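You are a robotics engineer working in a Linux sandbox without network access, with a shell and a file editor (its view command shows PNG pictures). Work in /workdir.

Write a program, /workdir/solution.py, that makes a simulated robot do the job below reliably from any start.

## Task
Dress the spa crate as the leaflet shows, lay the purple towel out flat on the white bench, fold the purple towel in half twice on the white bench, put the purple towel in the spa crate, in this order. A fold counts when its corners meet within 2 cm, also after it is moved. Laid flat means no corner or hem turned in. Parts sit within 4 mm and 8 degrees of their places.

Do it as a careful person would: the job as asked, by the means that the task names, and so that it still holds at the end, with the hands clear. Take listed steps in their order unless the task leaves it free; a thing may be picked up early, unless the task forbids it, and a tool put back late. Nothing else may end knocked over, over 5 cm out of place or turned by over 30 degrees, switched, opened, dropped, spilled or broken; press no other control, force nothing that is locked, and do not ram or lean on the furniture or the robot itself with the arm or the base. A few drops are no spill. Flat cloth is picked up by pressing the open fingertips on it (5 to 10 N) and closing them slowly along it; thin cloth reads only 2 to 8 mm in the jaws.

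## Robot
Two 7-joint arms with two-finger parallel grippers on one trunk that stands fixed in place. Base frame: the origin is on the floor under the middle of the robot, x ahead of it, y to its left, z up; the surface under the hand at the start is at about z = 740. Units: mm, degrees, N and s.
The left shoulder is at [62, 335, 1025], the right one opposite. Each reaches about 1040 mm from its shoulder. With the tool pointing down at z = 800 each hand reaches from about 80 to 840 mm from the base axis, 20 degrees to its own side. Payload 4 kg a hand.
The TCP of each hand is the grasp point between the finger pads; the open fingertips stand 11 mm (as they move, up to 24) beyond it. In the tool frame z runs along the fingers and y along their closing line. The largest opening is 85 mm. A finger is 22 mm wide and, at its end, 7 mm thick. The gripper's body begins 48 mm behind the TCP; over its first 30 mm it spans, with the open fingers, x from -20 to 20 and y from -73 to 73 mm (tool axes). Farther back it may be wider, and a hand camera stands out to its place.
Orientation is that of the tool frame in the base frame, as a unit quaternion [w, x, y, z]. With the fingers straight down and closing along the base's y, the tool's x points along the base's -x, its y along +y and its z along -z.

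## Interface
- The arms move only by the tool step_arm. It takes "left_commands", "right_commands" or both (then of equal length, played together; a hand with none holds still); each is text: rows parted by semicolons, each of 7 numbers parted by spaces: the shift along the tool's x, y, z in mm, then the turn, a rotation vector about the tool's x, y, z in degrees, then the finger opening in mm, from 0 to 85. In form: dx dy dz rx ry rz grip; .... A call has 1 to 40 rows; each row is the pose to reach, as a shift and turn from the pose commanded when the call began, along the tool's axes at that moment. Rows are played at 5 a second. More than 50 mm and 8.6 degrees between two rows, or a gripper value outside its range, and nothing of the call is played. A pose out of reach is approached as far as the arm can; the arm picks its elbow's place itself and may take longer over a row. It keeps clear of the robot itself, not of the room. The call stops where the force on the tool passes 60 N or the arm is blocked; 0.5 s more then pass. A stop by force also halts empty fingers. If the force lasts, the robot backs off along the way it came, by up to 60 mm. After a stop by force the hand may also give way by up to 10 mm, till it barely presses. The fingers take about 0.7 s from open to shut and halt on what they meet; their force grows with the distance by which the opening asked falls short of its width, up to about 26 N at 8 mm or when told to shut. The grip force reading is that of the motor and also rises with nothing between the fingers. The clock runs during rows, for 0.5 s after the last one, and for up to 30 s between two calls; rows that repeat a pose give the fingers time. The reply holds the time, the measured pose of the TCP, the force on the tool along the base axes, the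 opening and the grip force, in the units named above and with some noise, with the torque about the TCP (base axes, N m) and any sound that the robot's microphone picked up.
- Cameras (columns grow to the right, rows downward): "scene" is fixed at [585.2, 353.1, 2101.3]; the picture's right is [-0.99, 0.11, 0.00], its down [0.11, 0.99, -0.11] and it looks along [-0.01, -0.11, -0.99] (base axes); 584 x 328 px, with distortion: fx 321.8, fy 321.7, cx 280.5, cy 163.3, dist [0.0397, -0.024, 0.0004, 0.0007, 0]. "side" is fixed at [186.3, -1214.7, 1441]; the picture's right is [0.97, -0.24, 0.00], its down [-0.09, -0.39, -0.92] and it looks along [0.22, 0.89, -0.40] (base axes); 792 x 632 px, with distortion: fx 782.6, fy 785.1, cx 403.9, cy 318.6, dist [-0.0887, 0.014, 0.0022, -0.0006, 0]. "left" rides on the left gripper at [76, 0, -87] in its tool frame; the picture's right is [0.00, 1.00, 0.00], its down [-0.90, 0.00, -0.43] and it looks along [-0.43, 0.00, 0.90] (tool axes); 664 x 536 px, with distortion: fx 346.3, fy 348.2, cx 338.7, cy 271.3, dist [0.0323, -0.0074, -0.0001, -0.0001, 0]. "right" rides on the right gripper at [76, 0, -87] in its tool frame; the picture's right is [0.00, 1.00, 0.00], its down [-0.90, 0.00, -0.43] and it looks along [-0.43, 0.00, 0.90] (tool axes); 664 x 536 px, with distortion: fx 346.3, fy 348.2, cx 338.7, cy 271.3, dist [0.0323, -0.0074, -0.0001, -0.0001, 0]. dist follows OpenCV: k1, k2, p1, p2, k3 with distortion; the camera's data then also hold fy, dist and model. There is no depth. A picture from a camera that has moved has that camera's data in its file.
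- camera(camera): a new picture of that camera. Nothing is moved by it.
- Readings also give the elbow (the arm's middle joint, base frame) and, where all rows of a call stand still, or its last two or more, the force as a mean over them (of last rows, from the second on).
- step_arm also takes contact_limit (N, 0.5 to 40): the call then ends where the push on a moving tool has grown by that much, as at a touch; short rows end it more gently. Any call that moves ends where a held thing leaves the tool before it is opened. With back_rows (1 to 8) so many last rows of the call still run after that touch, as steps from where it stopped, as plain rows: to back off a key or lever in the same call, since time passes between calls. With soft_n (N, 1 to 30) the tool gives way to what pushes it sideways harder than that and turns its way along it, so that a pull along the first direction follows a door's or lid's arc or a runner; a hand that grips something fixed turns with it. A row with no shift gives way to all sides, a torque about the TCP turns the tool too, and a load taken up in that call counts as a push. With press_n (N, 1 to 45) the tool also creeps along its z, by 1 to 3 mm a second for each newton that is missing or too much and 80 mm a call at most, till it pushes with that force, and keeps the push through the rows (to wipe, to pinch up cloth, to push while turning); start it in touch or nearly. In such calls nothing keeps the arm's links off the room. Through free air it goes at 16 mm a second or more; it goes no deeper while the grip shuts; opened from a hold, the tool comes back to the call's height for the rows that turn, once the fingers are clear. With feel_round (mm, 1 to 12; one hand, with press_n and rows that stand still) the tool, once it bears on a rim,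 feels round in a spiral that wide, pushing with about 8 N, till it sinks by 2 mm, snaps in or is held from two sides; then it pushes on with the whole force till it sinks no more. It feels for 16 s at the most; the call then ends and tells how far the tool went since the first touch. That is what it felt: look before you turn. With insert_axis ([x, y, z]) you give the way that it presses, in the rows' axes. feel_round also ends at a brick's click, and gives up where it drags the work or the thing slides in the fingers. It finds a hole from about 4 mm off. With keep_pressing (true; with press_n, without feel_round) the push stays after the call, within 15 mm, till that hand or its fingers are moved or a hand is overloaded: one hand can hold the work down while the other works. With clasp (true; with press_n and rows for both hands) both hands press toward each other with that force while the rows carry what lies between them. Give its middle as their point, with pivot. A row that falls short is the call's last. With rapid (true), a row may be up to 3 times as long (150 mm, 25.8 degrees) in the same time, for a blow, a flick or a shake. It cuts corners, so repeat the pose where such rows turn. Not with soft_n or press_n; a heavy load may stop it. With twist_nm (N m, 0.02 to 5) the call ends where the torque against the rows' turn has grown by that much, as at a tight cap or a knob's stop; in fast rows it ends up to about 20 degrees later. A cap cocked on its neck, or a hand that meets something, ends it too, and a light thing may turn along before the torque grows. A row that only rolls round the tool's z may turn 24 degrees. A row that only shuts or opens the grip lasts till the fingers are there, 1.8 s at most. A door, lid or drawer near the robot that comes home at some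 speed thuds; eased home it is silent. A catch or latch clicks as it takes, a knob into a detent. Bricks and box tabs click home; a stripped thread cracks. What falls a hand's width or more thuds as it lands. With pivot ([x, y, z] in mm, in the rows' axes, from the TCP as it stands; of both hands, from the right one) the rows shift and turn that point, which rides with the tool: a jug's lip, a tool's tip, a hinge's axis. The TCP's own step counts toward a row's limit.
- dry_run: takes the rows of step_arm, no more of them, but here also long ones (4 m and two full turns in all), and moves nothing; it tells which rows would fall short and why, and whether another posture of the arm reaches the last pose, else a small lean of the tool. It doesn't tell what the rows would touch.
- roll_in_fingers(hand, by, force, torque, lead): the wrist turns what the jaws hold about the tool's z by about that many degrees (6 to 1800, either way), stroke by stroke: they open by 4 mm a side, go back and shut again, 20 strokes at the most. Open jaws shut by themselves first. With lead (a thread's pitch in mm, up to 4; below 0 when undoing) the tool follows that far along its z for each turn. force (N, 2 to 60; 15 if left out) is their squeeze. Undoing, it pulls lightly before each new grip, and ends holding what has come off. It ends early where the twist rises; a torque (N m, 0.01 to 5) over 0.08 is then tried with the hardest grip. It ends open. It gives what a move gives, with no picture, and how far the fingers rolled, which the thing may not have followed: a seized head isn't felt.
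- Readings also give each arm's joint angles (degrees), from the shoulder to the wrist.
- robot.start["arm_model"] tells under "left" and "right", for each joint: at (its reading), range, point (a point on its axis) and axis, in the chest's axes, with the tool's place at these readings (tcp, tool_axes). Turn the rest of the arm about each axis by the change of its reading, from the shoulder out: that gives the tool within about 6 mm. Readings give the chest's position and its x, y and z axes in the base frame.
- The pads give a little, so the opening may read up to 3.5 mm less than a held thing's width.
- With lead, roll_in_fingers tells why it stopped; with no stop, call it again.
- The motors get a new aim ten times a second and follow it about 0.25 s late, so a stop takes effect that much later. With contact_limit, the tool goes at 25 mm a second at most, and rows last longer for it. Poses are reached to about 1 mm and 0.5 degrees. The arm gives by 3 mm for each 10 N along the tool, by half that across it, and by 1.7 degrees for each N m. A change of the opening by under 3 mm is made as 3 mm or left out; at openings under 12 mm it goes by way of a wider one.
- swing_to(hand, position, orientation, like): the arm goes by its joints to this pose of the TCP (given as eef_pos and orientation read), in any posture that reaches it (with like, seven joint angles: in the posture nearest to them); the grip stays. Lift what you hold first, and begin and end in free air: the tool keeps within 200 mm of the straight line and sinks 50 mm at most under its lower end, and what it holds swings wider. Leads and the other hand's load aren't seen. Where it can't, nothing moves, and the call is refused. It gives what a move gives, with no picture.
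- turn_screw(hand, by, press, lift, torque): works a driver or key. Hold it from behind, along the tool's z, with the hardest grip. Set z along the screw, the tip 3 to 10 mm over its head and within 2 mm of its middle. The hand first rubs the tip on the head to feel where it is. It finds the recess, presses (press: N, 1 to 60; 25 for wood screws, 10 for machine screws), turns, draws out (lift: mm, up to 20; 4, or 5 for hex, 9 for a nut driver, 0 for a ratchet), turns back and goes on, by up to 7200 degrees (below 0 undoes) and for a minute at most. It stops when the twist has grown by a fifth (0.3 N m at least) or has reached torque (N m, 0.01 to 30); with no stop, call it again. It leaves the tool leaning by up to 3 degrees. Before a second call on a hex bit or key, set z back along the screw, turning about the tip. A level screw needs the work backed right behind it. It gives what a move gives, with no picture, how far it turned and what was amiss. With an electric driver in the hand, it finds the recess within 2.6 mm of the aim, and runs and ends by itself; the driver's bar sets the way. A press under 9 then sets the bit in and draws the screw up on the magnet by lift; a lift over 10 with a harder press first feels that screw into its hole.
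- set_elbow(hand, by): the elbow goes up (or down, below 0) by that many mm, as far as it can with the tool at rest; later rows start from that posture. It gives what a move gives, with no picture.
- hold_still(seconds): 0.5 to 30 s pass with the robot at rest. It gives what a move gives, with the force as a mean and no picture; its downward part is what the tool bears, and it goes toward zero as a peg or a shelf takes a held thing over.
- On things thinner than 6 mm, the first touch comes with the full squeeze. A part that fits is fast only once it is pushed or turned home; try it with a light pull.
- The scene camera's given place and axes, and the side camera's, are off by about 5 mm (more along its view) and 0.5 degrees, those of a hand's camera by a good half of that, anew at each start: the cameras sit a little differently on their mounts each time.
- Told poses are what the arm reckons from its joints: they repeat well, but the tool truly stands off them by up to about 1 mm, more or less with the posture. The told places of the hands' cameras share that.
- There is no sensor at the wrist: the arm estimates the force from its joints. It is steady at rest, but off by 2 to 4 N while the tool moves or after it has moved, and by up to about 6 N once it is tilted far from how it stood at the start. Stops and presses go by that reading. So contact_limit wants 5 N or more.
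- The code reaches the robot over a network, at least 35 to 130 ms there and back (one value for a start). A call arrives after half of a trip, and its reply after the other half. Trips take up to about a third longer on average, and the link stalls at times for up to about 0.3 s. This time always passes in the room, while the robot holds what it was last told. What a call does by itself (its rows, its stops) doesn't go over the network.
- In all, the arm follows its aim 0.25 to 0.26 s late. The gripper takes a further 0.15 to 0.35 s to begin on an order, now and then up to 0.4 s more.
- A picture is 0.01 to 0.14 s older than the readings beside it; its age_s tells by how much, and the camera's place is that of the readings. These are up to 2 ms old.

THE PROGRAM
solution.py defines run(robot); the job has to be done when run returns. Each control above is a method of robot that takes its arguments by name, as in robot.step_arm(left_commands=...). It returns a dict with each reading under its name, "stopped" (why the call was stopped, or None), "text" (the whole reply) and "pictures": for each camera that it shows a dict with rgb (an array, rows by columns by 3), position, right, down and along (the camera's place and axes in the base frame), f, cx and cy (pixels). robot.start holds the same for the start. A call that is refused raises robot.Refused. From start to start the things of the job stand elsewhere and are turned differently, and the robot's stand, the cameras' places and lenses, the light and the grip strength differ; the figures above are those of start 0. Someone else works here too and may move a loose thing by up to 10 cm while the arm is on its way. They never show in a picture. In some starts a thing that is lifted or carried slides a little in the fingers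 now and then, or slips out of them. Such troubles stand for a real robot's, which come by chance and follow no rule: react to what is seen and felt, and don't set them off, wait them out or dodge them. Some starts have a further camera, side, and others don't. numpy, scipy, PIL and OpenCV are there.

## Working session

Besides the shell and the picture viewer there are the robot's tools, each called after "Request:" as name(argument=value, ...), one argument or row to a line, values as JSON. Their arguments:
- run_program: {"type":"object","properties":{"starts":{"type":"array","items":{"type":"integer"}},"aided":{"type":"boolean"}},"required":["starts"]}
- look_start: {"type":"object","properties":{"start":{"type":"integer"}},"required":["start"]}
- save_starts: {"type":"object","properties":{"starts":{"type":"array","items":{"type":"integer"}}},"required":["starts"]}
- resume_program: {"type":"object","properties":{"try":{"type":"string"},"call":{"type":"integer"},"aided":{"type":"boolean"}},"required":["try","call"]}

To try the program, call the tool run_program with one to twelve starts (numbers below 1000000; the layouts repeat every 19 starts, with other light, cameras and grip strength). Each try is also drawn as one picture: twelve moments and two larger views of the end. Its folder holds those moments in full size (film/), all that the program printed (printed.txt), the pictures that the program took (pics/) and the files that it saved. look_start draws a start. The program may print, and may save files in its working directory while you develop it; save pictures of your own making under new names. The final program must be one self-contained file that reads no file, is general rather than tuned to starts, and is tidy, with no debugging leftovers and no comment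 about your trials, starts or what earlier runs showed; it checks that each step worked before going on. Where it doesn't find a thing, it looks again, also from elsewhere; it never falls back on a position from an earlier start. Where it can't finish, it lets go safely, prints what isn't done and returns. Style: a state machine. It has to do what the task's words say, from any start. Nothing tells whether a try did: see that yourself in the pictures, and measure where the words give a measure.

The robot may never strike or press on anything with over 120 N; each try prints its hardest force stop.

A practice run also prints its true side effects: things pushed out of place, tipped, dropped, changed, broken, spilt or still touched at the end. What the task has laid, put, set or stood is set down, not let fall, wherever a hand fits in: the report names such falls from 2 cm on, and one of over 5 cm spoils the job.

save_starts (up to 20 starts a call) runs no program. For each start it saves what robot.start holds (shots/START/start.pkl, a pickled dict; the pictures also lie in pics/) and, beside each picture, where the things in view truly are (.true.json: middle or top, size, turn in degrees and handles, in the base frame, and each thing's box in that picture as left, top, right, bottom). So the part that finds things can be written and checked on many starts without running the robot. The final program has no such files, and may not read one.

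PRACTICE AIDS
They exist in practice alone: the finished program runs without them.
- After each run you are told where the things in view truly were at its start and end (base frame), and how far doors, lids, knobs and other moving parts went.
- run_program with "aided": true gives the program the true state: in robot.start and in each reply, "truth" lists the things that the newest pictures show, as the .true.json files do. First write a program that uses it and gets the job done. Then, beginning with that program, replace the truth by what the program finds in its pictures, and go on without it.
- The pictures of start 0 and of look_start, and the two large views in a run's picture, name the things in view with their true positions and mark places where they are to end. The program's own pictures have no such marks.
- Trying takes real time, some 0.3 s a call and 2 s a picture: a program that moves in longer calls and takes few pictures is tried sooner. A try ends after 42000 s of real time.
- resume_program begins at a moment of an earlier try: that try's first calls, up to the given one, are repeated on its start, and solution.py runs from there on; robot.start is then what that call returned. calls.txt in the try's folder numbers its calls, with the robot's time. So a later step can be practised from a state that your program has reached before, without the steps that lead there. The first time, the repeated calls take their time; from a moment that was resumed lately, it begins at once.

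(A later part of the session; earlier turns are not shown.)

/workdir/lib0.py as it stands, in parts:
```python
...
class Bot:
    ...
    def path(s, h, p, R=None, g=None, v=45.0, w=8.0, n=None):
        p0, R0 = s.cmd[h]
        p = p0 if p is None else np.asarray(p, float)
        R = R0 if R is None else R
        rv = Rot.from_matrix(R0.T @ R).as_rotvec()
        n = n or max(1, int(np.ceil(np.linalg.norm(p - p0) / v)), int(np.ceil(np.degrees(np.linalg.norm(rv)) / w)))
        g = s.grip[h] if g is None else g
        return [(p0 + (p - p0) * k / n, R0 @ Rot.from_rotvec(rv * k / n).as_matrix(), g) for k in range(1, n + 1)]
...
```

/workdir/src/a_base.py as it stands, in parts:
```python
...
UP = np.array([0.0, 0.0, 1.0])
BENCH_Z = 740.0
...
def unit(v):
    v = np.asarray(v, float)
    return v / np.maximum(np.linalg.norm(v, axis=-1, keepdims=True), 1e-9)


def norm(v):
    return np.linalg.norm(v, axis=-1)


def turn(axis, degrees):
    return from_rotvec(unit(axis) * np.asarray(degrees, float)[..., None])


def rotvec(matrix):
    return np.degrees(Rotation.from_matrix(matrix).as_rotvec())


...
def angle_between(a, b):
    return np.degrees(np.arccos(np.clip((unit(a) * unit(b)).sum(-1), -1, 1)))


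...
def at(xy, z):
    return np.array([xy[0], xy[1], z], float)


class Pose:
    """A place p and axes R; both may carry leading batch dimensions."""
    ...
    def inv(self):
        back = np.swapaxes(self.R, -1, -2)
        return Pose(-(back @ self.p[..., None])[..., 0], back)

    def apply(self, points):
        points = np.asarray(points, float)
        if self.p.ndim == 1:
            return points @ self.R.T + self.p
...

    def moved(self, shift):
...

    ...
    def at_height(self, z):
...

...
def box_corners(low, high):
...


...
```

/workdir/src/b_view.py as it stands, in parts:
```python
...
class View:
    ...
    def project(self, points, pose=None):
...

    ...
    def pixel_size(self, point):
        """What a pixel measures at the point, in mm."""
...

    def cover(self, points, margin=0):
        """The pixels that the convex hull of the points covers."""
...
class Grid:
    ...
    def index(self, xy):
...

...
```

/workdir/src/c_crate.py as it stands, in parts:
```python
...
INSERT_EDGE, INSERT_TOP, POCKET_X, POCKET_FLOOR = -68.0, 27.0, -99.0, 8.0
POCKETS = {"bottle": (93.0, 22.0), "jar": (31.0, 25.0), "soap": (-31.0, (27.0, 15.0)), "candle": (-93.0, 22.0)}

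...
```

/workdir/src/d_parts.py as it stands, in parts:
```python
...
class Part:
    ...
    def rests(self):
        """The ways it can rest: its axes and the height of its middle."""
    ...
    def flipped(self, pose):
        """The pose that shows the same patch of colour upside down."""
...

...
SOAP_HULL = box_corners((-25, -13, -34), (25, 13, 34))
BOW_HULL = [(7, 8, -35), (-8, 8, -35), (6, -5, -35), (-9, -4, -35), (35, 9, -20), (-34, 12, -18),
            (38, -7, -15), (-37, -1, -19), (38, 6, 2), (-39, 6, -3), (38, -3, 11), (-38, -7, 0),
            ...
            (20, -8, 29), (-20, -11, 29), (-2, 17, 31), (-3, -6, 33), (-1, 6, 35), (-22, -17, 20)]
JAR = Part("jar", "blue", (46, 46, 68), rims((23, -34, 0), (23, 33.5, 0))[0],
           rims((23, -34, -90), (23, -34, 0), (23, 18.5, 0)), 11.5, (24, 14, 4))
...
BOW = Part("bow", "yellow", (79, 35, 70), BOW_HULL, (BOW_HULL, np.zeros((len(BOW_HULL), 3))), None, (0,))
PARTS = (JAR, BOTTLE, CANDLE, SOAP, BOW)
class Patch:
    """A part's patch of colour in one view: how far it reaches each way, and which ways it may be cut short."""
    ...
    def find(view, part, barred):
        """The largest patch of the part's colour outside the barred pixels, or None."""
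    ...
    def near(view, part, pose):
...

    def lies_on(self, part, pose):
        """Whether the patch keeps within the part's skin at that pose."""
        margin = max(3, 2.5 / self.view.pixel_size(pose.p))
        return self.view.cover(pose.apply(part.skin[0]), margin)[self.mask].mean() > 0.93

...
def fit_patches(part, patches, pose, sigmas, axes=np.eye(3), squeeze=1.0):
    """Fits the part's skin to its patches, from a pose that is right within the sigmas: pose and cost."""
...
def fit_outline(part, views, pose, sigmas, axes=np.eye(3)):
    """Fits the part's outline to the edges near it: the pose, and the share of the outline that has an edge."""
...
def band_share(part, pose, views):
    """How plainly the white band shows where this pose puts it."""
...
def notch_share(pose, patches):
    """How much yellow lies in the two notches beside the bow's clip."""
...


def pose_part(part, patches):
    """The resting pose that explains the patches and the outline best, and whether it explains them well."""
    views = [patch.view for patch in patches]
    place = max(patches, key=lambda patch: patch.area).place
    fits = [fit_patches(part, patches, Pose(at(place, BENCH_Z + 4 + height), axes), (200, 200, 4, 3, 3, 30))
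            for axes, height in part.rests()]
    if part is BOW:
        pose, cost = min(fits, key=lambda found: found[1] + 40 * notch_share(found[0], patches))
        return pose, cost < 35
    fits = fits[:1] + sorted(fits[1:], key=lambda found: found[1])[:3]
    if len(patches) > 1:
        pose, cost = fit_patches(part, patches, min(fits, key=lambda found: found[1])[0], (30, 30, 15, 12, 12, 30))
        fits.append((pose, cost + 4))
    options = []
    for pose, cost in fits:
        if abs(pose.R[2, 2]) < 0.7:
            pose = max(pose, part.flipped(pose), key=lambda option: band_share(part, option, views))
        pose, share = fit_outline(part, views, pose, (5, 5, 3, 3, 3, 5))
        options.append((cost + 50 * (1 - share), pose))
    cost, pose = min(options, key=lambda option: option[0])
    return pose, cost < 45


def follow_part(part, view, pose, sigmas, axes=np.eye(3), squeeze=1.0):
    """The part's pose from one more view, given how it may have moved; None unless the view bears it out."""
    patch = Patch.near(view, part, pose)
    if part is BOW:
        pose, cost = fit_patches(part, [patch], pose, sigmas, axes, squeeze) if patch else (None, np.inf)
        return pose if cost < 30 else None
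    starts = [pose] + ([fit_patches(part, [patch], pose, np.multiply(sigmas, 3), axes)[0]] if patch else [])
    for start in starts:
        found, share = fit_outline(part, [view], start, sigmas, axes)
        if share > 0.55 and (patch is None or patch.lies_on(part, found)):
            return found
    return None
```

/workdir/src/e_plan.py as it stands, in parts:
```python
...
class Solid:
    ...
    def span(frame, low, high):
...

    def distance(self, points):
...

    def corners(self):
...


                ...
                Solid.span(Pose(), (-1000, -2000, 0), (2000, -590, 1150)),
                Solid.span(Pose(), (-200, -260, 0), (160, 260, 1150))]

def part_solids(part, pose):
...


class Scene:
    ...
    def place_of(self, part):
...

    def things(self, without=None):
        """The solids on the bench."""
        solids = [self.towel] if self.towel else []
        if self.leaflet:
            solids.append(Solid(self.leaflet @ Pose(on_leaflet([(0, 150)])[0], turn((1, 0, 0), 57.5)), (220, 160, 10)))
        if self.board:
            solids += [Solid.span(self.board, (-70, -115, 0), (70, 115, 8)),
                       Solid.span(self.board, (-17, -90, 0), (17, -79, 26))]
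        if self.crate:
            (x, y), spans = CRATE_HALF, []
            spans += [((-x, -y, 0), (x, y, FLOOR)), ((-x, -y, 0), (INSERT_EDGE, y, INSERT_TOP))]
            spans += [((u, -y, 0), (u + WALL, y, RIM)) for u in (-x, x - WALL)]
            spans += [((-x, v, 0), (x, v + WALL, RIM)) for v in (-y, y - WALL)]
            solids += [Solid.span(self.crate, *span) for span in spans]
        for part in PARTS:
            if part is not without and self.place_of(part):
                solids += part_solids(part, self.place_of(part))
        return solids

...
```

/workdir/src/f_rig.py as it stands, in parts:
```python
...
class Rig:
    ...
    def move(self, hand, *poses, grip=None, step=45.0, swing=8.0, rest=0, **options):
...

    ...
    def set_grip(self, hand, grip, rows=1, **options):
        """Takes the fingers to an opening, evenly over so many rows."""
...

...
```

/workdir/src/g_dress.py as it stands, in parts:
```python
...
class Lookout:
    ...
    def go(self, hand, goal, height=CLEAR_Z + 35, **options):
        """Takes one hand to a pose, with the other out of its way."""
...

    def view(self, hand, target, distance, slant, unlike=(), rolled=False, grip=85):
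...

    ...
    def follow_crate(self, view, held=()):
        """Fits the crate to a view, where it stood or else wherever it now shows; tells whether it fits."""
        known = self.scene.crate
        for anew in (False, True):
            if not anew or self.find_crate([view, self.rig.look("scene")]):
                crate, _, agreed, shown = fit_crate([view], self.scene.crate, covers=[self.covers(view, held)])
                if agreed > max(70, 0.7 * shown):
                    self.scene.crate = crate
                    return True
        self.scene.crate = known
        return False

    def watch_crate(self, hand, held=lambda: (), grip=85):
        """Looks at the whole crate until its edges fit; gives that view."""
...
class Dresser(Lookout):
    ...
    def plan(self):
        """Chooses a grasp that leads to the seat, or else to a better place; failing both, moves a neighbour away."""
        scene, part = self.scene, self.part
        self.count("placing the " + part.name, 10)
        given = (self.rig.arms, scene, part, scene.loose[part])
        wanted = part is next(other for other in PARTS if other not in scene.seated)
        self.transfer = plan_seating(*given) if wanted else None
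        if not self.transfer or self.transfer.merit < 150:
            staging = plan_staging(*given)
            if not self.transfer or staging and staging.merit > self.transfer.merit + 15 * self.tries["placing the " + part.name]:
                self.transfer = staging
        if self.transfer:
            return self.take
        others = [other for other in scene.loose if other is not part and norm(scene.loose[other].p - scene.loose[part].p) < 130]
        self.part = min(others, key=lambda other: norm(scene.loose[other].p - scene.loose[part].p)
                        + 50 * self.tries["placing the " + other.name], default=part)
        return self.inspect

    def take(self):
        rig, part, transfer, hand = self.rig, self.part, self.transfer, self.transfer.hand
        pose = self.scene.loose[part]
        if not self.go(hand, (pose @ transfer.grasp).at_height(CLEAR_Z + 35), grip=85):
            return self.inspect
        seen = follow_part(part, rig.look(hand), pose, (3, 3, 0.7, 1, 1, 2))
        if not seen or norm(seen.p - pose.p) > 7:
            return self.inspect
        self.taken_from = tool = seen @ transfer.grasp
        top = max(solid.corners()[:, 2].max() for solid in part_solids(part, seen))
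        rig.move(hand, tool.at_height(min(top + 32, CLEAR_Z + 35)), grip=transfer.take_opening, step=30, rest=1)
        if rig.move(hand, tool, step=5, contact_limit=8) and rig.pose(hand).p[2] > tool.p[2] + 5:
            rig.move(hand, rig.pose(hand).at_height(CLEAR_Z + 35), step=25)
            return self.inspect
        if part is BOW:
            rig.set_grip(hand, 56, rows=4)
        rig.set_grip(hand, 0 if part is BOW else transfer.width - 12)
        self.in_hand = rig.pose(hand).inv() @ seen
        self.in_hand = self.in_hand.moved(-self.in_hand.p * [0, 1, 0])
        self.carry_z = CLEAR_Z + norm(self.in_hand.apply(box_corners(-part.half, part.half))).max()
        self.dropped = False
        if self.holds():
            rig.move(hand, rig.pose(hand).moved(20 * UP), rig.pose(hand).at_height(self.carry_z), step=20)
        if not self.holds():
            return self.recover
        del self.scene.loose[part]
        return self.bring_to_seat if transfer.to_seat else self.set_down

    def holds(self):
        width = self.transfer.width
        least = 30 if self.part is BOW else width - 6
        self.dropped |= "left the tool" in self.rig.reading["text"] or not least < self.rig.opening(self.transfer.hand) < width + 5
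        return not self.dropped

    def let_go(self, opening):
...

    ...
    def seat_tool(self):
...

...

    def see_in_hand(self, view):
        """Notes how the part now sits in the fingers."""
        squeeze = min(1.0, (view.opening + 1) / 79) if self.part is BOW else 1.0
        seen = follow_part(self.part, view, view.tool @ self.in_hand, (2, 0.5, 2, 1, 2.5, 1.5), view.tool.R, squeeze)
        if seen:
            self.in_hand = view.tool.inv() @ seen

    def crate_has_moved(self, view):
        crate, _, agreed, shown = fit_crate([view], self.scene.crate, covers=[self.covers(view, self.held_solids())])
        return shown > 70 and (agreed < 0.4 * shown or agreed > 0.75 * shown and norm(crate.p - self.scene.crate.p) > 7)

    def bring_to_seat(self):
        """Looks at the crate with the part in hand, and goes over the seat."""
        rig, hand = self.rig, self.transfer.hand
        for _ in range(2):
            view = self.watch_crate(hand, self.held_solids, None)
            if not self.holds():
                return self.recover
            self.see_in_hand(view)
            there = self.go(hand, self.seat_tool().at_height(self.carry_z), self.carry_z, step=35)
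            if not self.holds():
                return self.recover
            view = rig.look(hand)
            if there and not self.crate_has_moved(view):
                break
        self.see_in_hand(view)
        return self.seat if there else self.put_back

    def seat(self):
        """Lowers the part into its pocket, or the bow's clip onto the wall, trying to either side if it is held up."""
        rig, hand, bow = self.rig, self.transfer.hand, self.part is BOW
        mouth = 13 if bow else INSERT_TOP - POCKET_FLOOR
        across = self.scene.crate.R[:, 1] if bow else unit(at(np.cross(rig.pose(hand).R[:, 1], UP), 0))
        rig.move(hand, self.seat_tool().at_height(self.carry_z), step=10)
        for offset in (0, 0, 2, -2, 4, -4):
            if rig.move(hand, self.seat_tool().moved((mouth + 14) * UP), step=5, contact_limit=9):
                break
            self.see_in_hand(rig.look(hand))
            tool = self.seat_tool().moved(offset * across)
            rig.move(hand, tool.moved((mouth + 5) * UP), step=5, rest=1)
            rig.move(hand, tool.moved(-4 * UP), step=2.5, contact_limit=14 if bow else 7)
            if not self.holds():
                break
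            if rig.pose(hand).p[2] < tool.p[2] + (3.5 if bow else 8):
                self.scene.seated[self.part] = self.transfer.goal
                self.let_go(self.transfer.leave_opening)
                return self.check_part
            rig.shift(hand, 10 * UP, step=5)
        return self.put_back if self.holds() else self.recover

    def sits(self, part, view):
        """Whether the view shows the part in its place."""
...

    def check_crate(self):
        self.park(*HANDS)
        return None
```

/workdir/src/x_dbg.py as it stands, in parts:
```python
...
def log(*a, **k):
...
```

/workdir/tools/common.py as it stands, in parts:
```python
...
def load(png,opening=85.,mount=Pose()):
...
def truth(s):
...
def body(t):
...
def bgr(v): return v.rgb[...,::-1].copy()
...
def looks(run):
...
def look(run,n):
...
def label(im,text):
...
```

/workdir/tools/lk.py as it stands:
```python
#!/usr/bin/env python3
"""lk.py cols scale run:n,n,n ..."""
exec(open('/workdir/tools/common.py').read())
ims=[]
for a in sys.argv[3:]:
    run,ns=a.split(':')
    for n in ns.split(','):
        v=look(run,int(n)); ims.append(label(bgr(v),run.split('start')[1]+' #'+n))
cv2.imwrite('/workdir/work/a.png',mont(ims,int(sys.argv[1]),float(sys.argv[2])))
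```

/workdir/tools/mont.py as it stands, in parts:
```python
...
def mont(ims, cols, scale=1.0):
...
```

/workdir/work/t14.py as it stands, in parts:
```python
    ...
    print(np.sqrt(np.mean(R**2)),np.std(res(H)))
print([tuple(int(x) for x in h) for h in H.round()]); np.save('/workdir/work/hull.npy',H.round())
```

```bash
cd /workdir && cat > work/t15.py <<'EOF'
exec(open('/workdir/tools/common.py').read())
NAMES = {'jar': 'bath salts jar', 'bottle': 'citrus lotion bottle', 'candle': 'red votive candle', 'soap': 'guest soap', 'bow': 'yellow clip bow'}
import re
for d in sorted(glob.glob('/workdir/runs/01[1]_*')):
    run=os.path.basename(d); L=looks(run); takes=[(int(m.group(1)),m.group(2),m.group(3)) for m in re.finditer(r'take #(\d+) \S+ \S+ (\w+) (\w+)',open(d+'/log.txt').read())]
    out=[]
    for (n0,name,hand),n1 in zip(takes,[t[0] for t in takes[1:]]+[9999]):
        H=[]
        for n,(l,f) in L.items():
            if n0<n<n1 and l['camera']==hand and l['opening']<81 and len(H)<3:
                v=look(run,n); H.append(v.tool.inv().apply(v.truth[NAMES[name]]['centre']))
        if len(H)>1: out.append('%s %s'%(name[:3],np.round(np.array(H)[-1]-H[0]).astype(int)))
    print(run,' '.join(out))
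EOF
python3 work/t15.py
```

```text
011_start10 jar [ 1 -2  0] bot [-1  0  0] can [1 0 1] can [-1 -1 -1] soa [0 1 0]
011_start11 jar [-1  0  0] jar [-1  0  0] bot [-2 -2  2] can [0 0 0] soa [-1  0  1] bow [1 0 0]
011_start12 jar [ 1  1 -1] bot [ 0 -2  1] can [ 1 -1  0] soa [0 0 0] bow [ 1  2 -1]
011_start13 jar [0 2 0] bot [1 1 0] can [-3  2  2] can [-3  1 -1] soa [0 1 3] bow [ 0  0 -7]
011_start15 jar [4 1 4] bot [-2 -1  4] can [ 1 -1  0] soa [0 0 0] bow [ 2 -1 -7]
011_start16 jar [0 1 0] bot [-1  0  0] can [0 0 0] soa [-1  1  0]
011_start18 jar [1 1 0] bot [1 0 0] can [1 0 0] soa [0 0 0] bow [ 1  0 -8]
011_start4 jar [0 0 1] bot [ 1 -1  0] can [0 1 2] can [-1  1  1] soa [0 0 0] bow [0 3 2]
011_start6 jar [ 0 -1  1] bot [2 1 1] can [-3 -1  1] soa [0 0 0]
011_start7 jar [0 0 0] bot [ 0 -1  0] can [ 0 -1  0] soa [ 0 -1  0] bow [0 0 0] bow [1 0 0]
011_start8 jar [-1  1  0] bot [-1 -1  0] can [1 0 0] soa [0 0 0]
011_start9 jar [0 0 0] bot [3 1 0] can [0 0 0] soa [ 0 -1  0] bow [ 0  0 -7]
```

```bash
cd /workdir && python3 - <<'EOF'
exec(open('/workdir/tools/common.py').read())
for run,a,b in [('011_start15',165,180),('011_start9',148,163),('011_start11',239,258),('011_start13',213,227),('011_start7',175,192),('011_start18',192,207),('011_start12',189,212),('011_start4',257,270)]:
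    out=[]
    for n,(l,f) in looks(run).items():
        if a<=n<=b and l['camera']!='scene':
            v=look(run,n); B=body(v.truth['yellow clip bow']); out.append('#%d %.0f %s'%(n,l['opening'],v.tool.inv().apply(B.p).round().astype(int)))
    print(run,*out)
EOF
python3 tools/lk.py 3 0.7 011_start15:172,175,178; grep -n "bow" old/exp0.py | head; ls old old/src0
```

```text
011_start15 #165 85 [ 98  -4 105] #172 52 [ 3  0 12] #175 52 [ 5 -1 12] #178 78 [ 4 -1  4]
011_start9 #148 85 [-119   -1   79] #156 51 [-6  0 12] #158 50 [-4  0 12] #161 78 [-5  0  5]
011_start11 #239 85 [-106    3   97] #247 50 [-8  0  9] #250 50 [-6  0  9] #252 50 [-7  0  9] #255 78 [-7 -1  1]
011_start13 #213 85 [-113    1  100] #220 53 [-5 -2 10] #222 53 [-5 -1  9] #225 78 [-5 -1  2]
011_start7 #175 85 [-96  -6 116] #182 52 [-3 -1 12] #185 52 [-3  0 12] #187 52 [-3 -1 12] #190 79 [-3  0  5]
011_start18 #192 85 [-110  -28   96] #200 52 [-7  0  8] #202 52 [-6  1  9] #205 79 [-6  0  1]
011_start12 #189 85 [ 83  11 121] #196 52 [ 2 -1 10] #199 52 [ 3 -1 10] #202 52 [ 3  1 10] #206 52 [ 1  0 10] #209 52 [ 3 -1 11]
011_start4 #257 85 [-135   12   72] #264 51 [-11  -2   8] #267 50 [-11   1  10]
115:    if n in (9, 11, 14, 1): bow_test(rig, n)
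old:
exp0.py
src0

old/src0:
a_base.py
b_rig.py
c_see.py
x_bow.py
x_cl.py
x_dbg.py
x_ids.py
```

View /workdir/work/a.png

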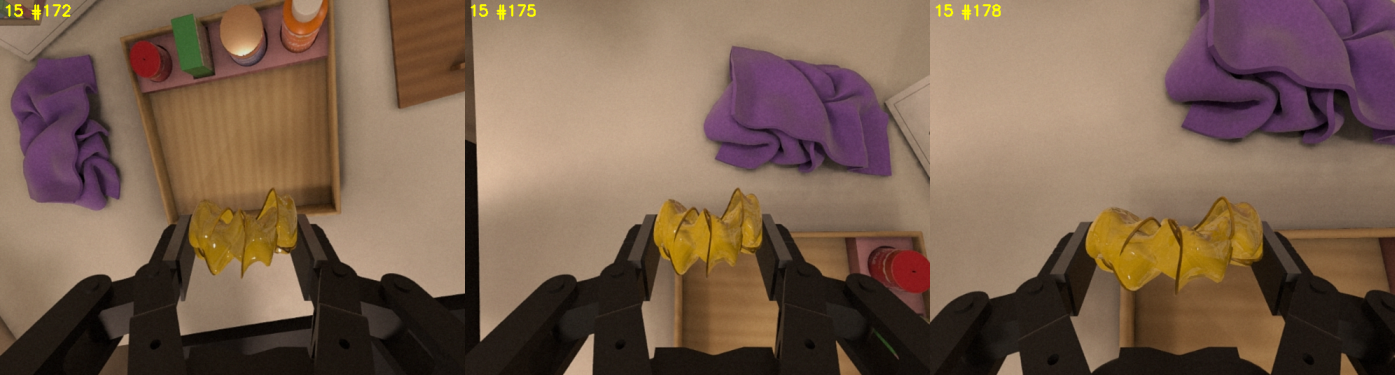

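```bash
cd /workdir && python3 - <<'EOF'
import numpy as np,re,textwrap
def sub(f,a,b):
    s=open(f).read(); assert a in s,(f,a); open(f,'w').write(s.replace(a,b,1))
d='src/d_parts.py'; s=open(d).read()
H=[tuple(int(x) for x in h) for h in np.load('work/hull.npy')]
a=s.index('BOW_HULL = ['); b=s.index('JAR = Part')
s=s[:a]+'BOW_HULL = ['+',\n            '.join(', '.join(map(str,H[k:k+6])) for k in range(0,24,6))+']\n'+s[b:]
a=s.index('def pose_part'); b=s.index('def follow_part')
s=s[:a]+'''def pose_part(part, patches):
    """The resting pose that explains the patches and the outline best, and whether it explains them well."""
    views, level = [patch.view for patch in patches], (0.2, 0.2)
    place = max(patches, key=lambda patch: patch.area).place
    fits = []
    for axes, height in part.rests():
        pose, cost = fit_patches(part, patches, Pose(at(place, BENCH_Z + 4 + height), axes), (200, 200, 4, *level, 30))
        surface = min((0, BOARD_TOP), key=lambda z: abs(BENCH_Z + z + height - pose.p[2]))
        fits.append((pose.at_height(BENCH_Z + surface + height), cost))
    if part is BOW:
        pose, cost = min(fits, key=lambda found: found[1] + 40 * notch_share(found[0], patches))
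        return fit_patches(part, patches, pose, (5, 5, 0.2, *level, 5))[0], cost < 45
    fits = [(*found, (5, 5, 0.3, *level, 5)) for found in fits[:1] + sorted(fits[1:], key=lambda found: found[1])[:3]]
    if len(patches) > 1:
        pose, cost = fit_patches(part, patches, min(fits, key=lambda found: found[1])[0], (30, 30, 15, 12, 12, 30))
        fits.append((pose, cost + 12, (5, 5, 3, 3, 3, 5)))
    options = []
    for pose, cost, sigmas in fits:
        if abs(pose.R[2, 2]) < 0.7:
            pose = max(pose, part.flipped(pose), key=lambda option: band_share(part, option, views))
        pose, share = fit_outline(part, views, pose, sigmas)
        options.append((cost + 50 * (1 - share), pose))
    cost, pose = min(options, key=lambda option: option[0])
    return pose, cost < 50


'''+s[b:]
s=s.replace("margin = max(3, 2.5 / self.view.pixel_size(pose.p))","margin = max(2, 2.5 / self.view.pixel_size(pose.p))").replace("[self.mask].mean() > 0.93","[self.mask].mean() > 0.95")
open(d,'w').write(s)
sub('src/c_crate.py',"POCKETS = {","BOARD_TOP = 8.0\nPOCKETS = {")
sub('src/e_plan.py',"Solid.span(Pose(), (-200, -260, 0), (160, 260, 1150))]","Solid.span(Pose(), (-200, -430, 0), (150, 430, 1500))]")
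sub('src/e_plan.py',"(70, 115, 8)),","(70, 115, BOARD_TOP)),")
g='src/g_dress.py'
sub(g,"if agreed > max(70, 0.7 * shown):","if agreed > max(45, 0.7 * shown):")
sub(g,'''        wanted = part is next(other for other in PARTS if other not in scene.seated)
''','''        wanted = part is next(other for other in PARTS if other not in scene.seated)
        if part is BOW:
            wanted &= min(solid.distance(scene.loose[part].p) for solid in scene.things(part)) > 40
''')
sub(g,'''        if not seen or norm(seen.p - pose.p) > 7:
            return self.inspect
        self.taken_from = tool = seen @ transfer.grasp
        top = max(solid.corners()[:, 2].max() for solid in part_solids(part, seen))''','''        if not seen or norm(seen.p - pose.p) > 6:
            return self.inspect
        self.taken_from = tool = pose @ transfer.grasp
        top = max(solid.corners()[:, 2].max() for solid in part_solids(part, pose))''')
sub(g,'''        if part is BOW:
            rig.set_grip(hand, 56, rows=4)
        rig.set_grip(hand, 0 if part is BOW else transfer.width - 12)
        self.in_hand = rig.pose(hand).inv() @ seen
        self.in_hand = self.in_hand.moved(-self.in_hand.p * [0, 1, 0])
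''','''        self.in_hand = rig.pose(hand).inv() @ pose
        self.in_hand = self.in_hand.moved(-self.in_hand.p * [0, 1, 0])
        rig.set_grip(hand, transfer.width - 12, rows=3)
''')
sub(g,'''        least = 30 if self.part is BOW else width - 6
''','''        least = width - (11 if self.part is BOW else 6)
''')
s=open(g).read()
a=s.index('    def see_in_hand'); b=s.index('    def crate_has_moved')
s=s[:a]+'''    def see_bow_in_hand(self, view):
        """The soft bow creeps along the fingers as they squeeze it: notes where it now sits."""
        squeeze = min(1.0, (view.opening + 0.5) / 79)
        seen = follow_part(BOW, view, view.tool @ self.in_hand, (0.05, 0.5, 2, 0.05, 0.05, 0.5), view.tool.R, squeeze)
        if seen:
            self.in_hand = Pose((view.tool.inv() @ seen).p * [1, 0, 1], self.in_hand.R)

'''+s[b:]
a=s.index('    def bring_to_seat'); b=s.index('    def check_crate')
s=s[:a]+'''    def bring_to_seat(self):
        """Looks at the crate with the part in hand, and goes over the seat."""
        rig, hand = self.rig, self.transfer.hand
        for _ in range(2):
            self.watch_crate(hand, self.held_solids, None)
            there = self.holds() and self.go(hand, self.seat_tool().at_height(self.carry_z), self.carry_z, step=35)
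            if not self.holds():
                return self.recover
            if there and not self.crate_has_moved(rig.look(hand)):
                break
        return self.seat if there else self.put_back

    def seat(self):
        """Lowers the part into its pocket, or the bow's clip onto the wall, trying to either side if it is held up."""
        rig, hand, bow = self.rig, self.transfer.hand, self.part is BOW
        mouth, step = (13, 1.5) if bow else (INSERT_TOP - POCKET_FLOOR, 2.2)
        across = self.scene.crate.R[:, 1] if bow else unit(at(np.cross(rig.pose(hand).R[:, 1], UP), 0))
        rig.move(hand, self.seat_tool().at_height(self.carry_z), step=10)
        if rig.move(hand, self.seat_tool().moved((mouth + 10) * UP), step=5, contact_limit=10):
            return self.put_back if self.holds() else self.recover
        if bow:
            self.see_bow_in_hand(rig.look(hand))
        for offset in (0, 1, -1, 2, -2, 3, -3):
            tool = self.seat_tool().moved(offset * step * across)
            rig.move(hand, tool.moved((mouth + 6) * UP), step=5, rest=1)
            rig.move(hand, tool.moved(-4 * UP), step=2.5, contact_limit=14 if bow else 7)
            if not self.holds():
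                return self.recover
            if rig.pose(hand).p[2] < tool.p[2] + 4:
                self.scene.seated[self.part] = self.transfer.goal
                self.let_go(self.transfer.leave_opening)
                return self.check_part
            rig.move(hand, rig.pose(hand).at_height(tool.p[2] + mouth + 6), step=5)
        return self.put_back

    def sits(self, part, views):
        """Whether the views show the part in its place."""
        pose = self.scene.place_of(part)
        patches = [patch for patch in (Patch.near(view, part, pose) for view in views) if patch]
        if part is BOW and patches:
            seen, cost = fit_patches(part, patches, pose, (3, 2, 3, 4, 4, 3))
            return cost < 45 and norm(seen.p - pose.p) < 4 and norm(rotvec(pose.R.T @ seen.R)) < 8
        return bool(patches) and all(patch.lies_on(part, pose) for patch in patches)

    def check_part(self):
        """Sees that the part sits in its place; if not, it counts as loose again."""
        hand, part = self.transfer.hand, self.part
        views = [self.watch_crate(hand)]
        for _ in range(3):
            views.append(self.view(hand, self.scene.place_of(part).p, 280, 35, views[1:]))
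            if self.sits(part, views[-2:]):
                return self.choose_part
        self.scene.loose[part] = self.scene.crate @ self.scene.seated.pop(part)
        return self.choose_part

'''+s[b:]
open(g,'w').write(s)
EOF
cat > work/t7.py <<'EOF'
exec(open('/workdir/tools/common.py').read())
import re
NAMES = {'jar': 'bath salts jar', 'bottle': 'citrus lotion bottle', 'candle': 'red votive candle', 'soap': 'guest soap', 'bow': 'yellow clip bow'}
P={p.name:p for p in PARTS}; E={}
for d in sorted(glob.glob('/workdir/runs/'+sys.argv[1])):
  run=os.path.basename(d); seen=Counter()
  for line in open(d+'/log.txt'):
    m=re.match(r'    pose \[(.*?)\] (\w+) (.*)',line)
    if not m: continue
    ns=[int(x) for x in m.group(1).split(',')]; part=P[m.group(2)]
    if len(ns)!=2: continue
    vs=[look(run,n) for n in ns]; t=vs[-1].truth[NAMES[part.name]]; B=body(t)
    key=(part.name,tuple(t['centre'])); seen[key]+=1
    if seen[key]>2 or max(norm(v.pose.p-B.p) for v in vs)>340: continue
    ps=[Patch.find(v,part,v.hidden|~v.cover(box_corners(B.p-70,B.p+70))) for v in vs]; ps=[p for p in ps if p]
    if len(ps)<2: continue
    pose,ok=pose_part(part,ps); dz=angle_between(pose.R[:,2],B.R[:,2]); e=pose.p-B.p
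    if dz>170 and t['tilt']==90: dz=180-dz
    E.setdefault(part.name,[]).append([*e,dz])
    if norm(e)>3 or dz>5 or not ok: print(run,ns,part.name,'tilt',t['tilt'],e,'dz %.0f'%dz,ok,'est tilt %.0f'%angle_between(pose.R[:,2],UP))
for k,e in E.items(): print(k,len(e),'median abs',np.median(np.abs(e),0),'mean',np.mean(e,0))
EOF
python3 work/t7.py '011_*'
```

```text
011_start10 [128, 126] candle tilt 57 [ 0.16  0.49 -0.84] dz 104 True est tilt 59
011_start12 [65, 62] jar tilt 0 [ 2.88 -0.73 -0.51] dz 0 True est tilt 0
011_start12 [123, 125] candle tilt 17 [-0.18 -0.22 -1.14] dz 18 True est tilt 13
011_start12 [185, 187] bow tilt 69 [ 0.63 -0.13 -4.86] dz 11 True est tilt 80
011_start13 [26, 28] jar tilt 0 [ 2.58 -0.99  1.96] dz 2 True est tilt 2
011_start13 [54, 52] bottle tilt 0 [ 3.92  0.15 -0.18] dz 0 True est tilt 0
011_start13 [132, 134] candle tilt 0 [ 3.14 -1.05  0.12] dz 0 True est tilt 0
011_start15 [87, 89] bow tilt 80 [ 2.59 -2.3  -0.08] dz 0 True est tilt 80
011_start15 [87, 89] bow tilt 80 [ 2.59 -2.3  -0.08] dz 0 True est tilt 80
011_start16 [121, 123] bow tilt 98 [-0.32  0.21  0.99] dz 18 True est tilt 80
011_start16 [155, 157] bow tilt 98 [0.75 0.33 0.96] dz 18 True est tilt 80
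011_start18 [153, 155] bow tilt 89 [-2.19 -1.24 -4.86] dz 9 True est tilt 80
011_start18 [172, 170] bow tilt 83 [ 0.05  0.34 -3.87] dz 5 True est tilt 80
011_start18 [189, 187] bow tilt 84 [-0.06  0.66 -3.8 ] dz 5 True est tilt 80
011_start7 [54, 57] soap tilt 0 [ 1.28 12.01 -0.04] dz 0 True est tilt 0
011_start7 [144, 142] bow tilt 92 [-1.65  0.17 -3.92] dz 12 True est tilt 80
jar 17 median abs [0.48 0.38 0.4  0.12] mean [ 0.77 -0.04  0.45  0.55]
bottle 13 median abs [0.37 0.55 0.32 0.12] mean [ 0.48 -0.34  0.24  0.22]
candle 15 median abs [0.28 0.48 0.31 0.15] mean [ 0.46 -0.26 -0.23  8.46]
soap 14 median abs [0.53 0.64 0.17 0.15] mean [ 0.44  0.7  -0.13  0.15]
bow 29 median abs [0.45 0.61 0.07 0.9 ] mean [ 0.03 -0.18 -0.69  3.39]
```

```bash
cd /workdir && cat > work/t16.py <<'EOF'
exec(open('/workdir/tools/common.py').read())
import re
ims=[]
for d in sorted(glob.glob('/workdir/runs/01[01]_*')):
  run=os.path.basename(d); seen=Counter()
  for line in open(d+'/log.txt'):
    m=re.match(r'    pose \[(.*?)\] bow (.*)',line)
    if not m: continue
    ns=[int(x) for x in m.group(1).split(',')]
    if len(ns)!=2: continue
    vs=[look(run,n) for n in ns]; t=vs[-1].truth['yellow clip bow']; B=body(t)
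    key=tuple(t['centre']); seen[key]+=1
    if seen[key]>1 or max(norm(v.pose.p-B.p) for v in vs)>340: continue
    ps=[p for p in [Patch.near(v,BOW,B) for v in vs] if p]
    if len(ps)<2: continue
    out=[]
    for tilt in (70,80,89,98,-80,-98):
        p,c=fit_patches(BOW,ps,Pose(B.p,turn(UP,t['yaw']+(180 if tilt<0 else 0))@turn((1,0,0),tilt)),(200,200,.5,.2,.2,30)); out.append('%3.0f'%c)
    p,c=fit_patches(BOW,ps,Pose(B.p,turn(UP,t['yaw'])@turn((1,0,0),85)),(200,200,4,12,12,30))
    print(run[4:],ns,t['centre'][2],'tilt',t['tilt'],*out,'free %.0f z %.0f'%(angle_between(p.R[:,2],UP),p.p[2]))
    if t['tilt']!=80 and len(ims)<12:
        v=vs[0]; c=v.project(B.p).astype(int)+200; r=int(75/v.pixel_size(B.p))
        ims.append(label(cv2.resize(cv2.copyMakeBorder(bgr(v),200,200,200,200,0)[c[1]-r:c[1]+r,c[0]-r:c[0]+r],(300,300),interpolation=cv2.INTER_CUBIC),'%s t%d z%d'%(run[9:],t['tilt'],B.p[2])))
cv2.imwrite('/workdir/work/a.png',mont(ims,4,1))
EOF
python3 work/t16.py
```

```text
start2 [35, 33] 757.0 tilt 71  21  27  36  50  35  33 free 73 z 756
start3 [172, 174] 761.0 tilt 80  22   7  17  36  34  23 free 81 z 760
start3 [191, 189] 758.0 tilt 73  15  15  25  38  29  25 free 76 z 758
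start3 [221, 219] 758.0 tilt 73  18  20  30  38  29  23 free 75 z 757
start3 [250, 248] 758.0 tilt 73  16  17  29  36  29  22 free 75 z 758
start3 [280, 277] 758.0 tilt 74  14  15  27  35  28  19 free 75 z 758
start3 [309, 307] 758.0 tilt 74  16  18  30  38  29  20 free 75 z 757
start3 [338, 336] 757.0 tilt 74  15  14  26  35  29  20 free 75 z 757
start3 [368, 366] 758.0 tilt 80  26  16  22  31  37  24 free 80 z 758
start3 [397, 395] 757.0 tilt 81  26  14  19  29  39  24 free 81 z 757
start3 [427, 425] 753.0 tilt 80  24   7  15  27  37  20 free 81 z 752
start3 [457, 455] 753.0 tilt 80  25   7  17  29  38  21 free 81 z 752
start10 [200, 203] 753.0 tilt 80  18   7  18  33  32  27 free 79 z 752
start11 [236, 234] 761.0 tilt 80  37  23  26  34  47  36 free 82 z 761
start12 [185, 187] 758.0 tilt 69   8  21  35  47  26  30 free 71 z 757
start13 [210, 208] 753.0 tilt 80  22   7  23  34  38  30 free 78 z 754
start15 [87, 89] 761.0 tilt 80  26  17  21  27  31  27 free 85 z 761
start16 [121, 123] 760.0 tilt 98  29  22  16  13  38  29 free 95 z 760
start16 [193, 191] 753.0 tilt 80  21  13  29  40  30  30 free 77 z 752
start18 [153, 155] 758.0 tilt 89  33  23  21  30  43  32 free 87 z 757
start18 [172, 170] 757.0 tilt 83  23  14  16  29  31  27 free 82 z 756
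start18 [189, 187] 757.0 tilt 84  24  13  17  34  32  24 free 82 z 756
start4 [233, 231] 753.0 tilt 80  15  10  19  41  32  26 free 80 z 754
start4 [252, 254] 753.0 tilt 80  19   6  16  31  34  18 free 81 z 752
start6 [148, 150] 753.0 tilt 80  11   6  17  39  24  26 free 79 z 752
start6 [165, 167] 753.0 tilt 80  10   6  17  37  25  22 free 79 z 752
start6 [183, 186] 753.0 tilt 80  19   9  18  31  34  26 free 80 z 752
start6 [215, 217] 753.0 tilt 80  18   6  15  29  32  25 free 80 z 753
start7 [164, 162] 753.0 tilt 80  19  12  23  35  33  24 free 79 z 753
start7 [230, 228] 753.0 tilt 80  24   9  24  35  34  27 free 78 z 752
start8 [156, 158] 761.0 tilt 80  15  11  20  38  32  27 free 79 z 761
start8 [177, 175] 753.0 tilt 80  18  10  17  36  34  23 free 82 z 754
start8 [215, 217] 753.0 tilt 80  28  19  23  35  39  35 free 80 z 755
start9 [143, 145] 761.0 tilt 80  30  15  21  34  44  31 free 81 z 761
```

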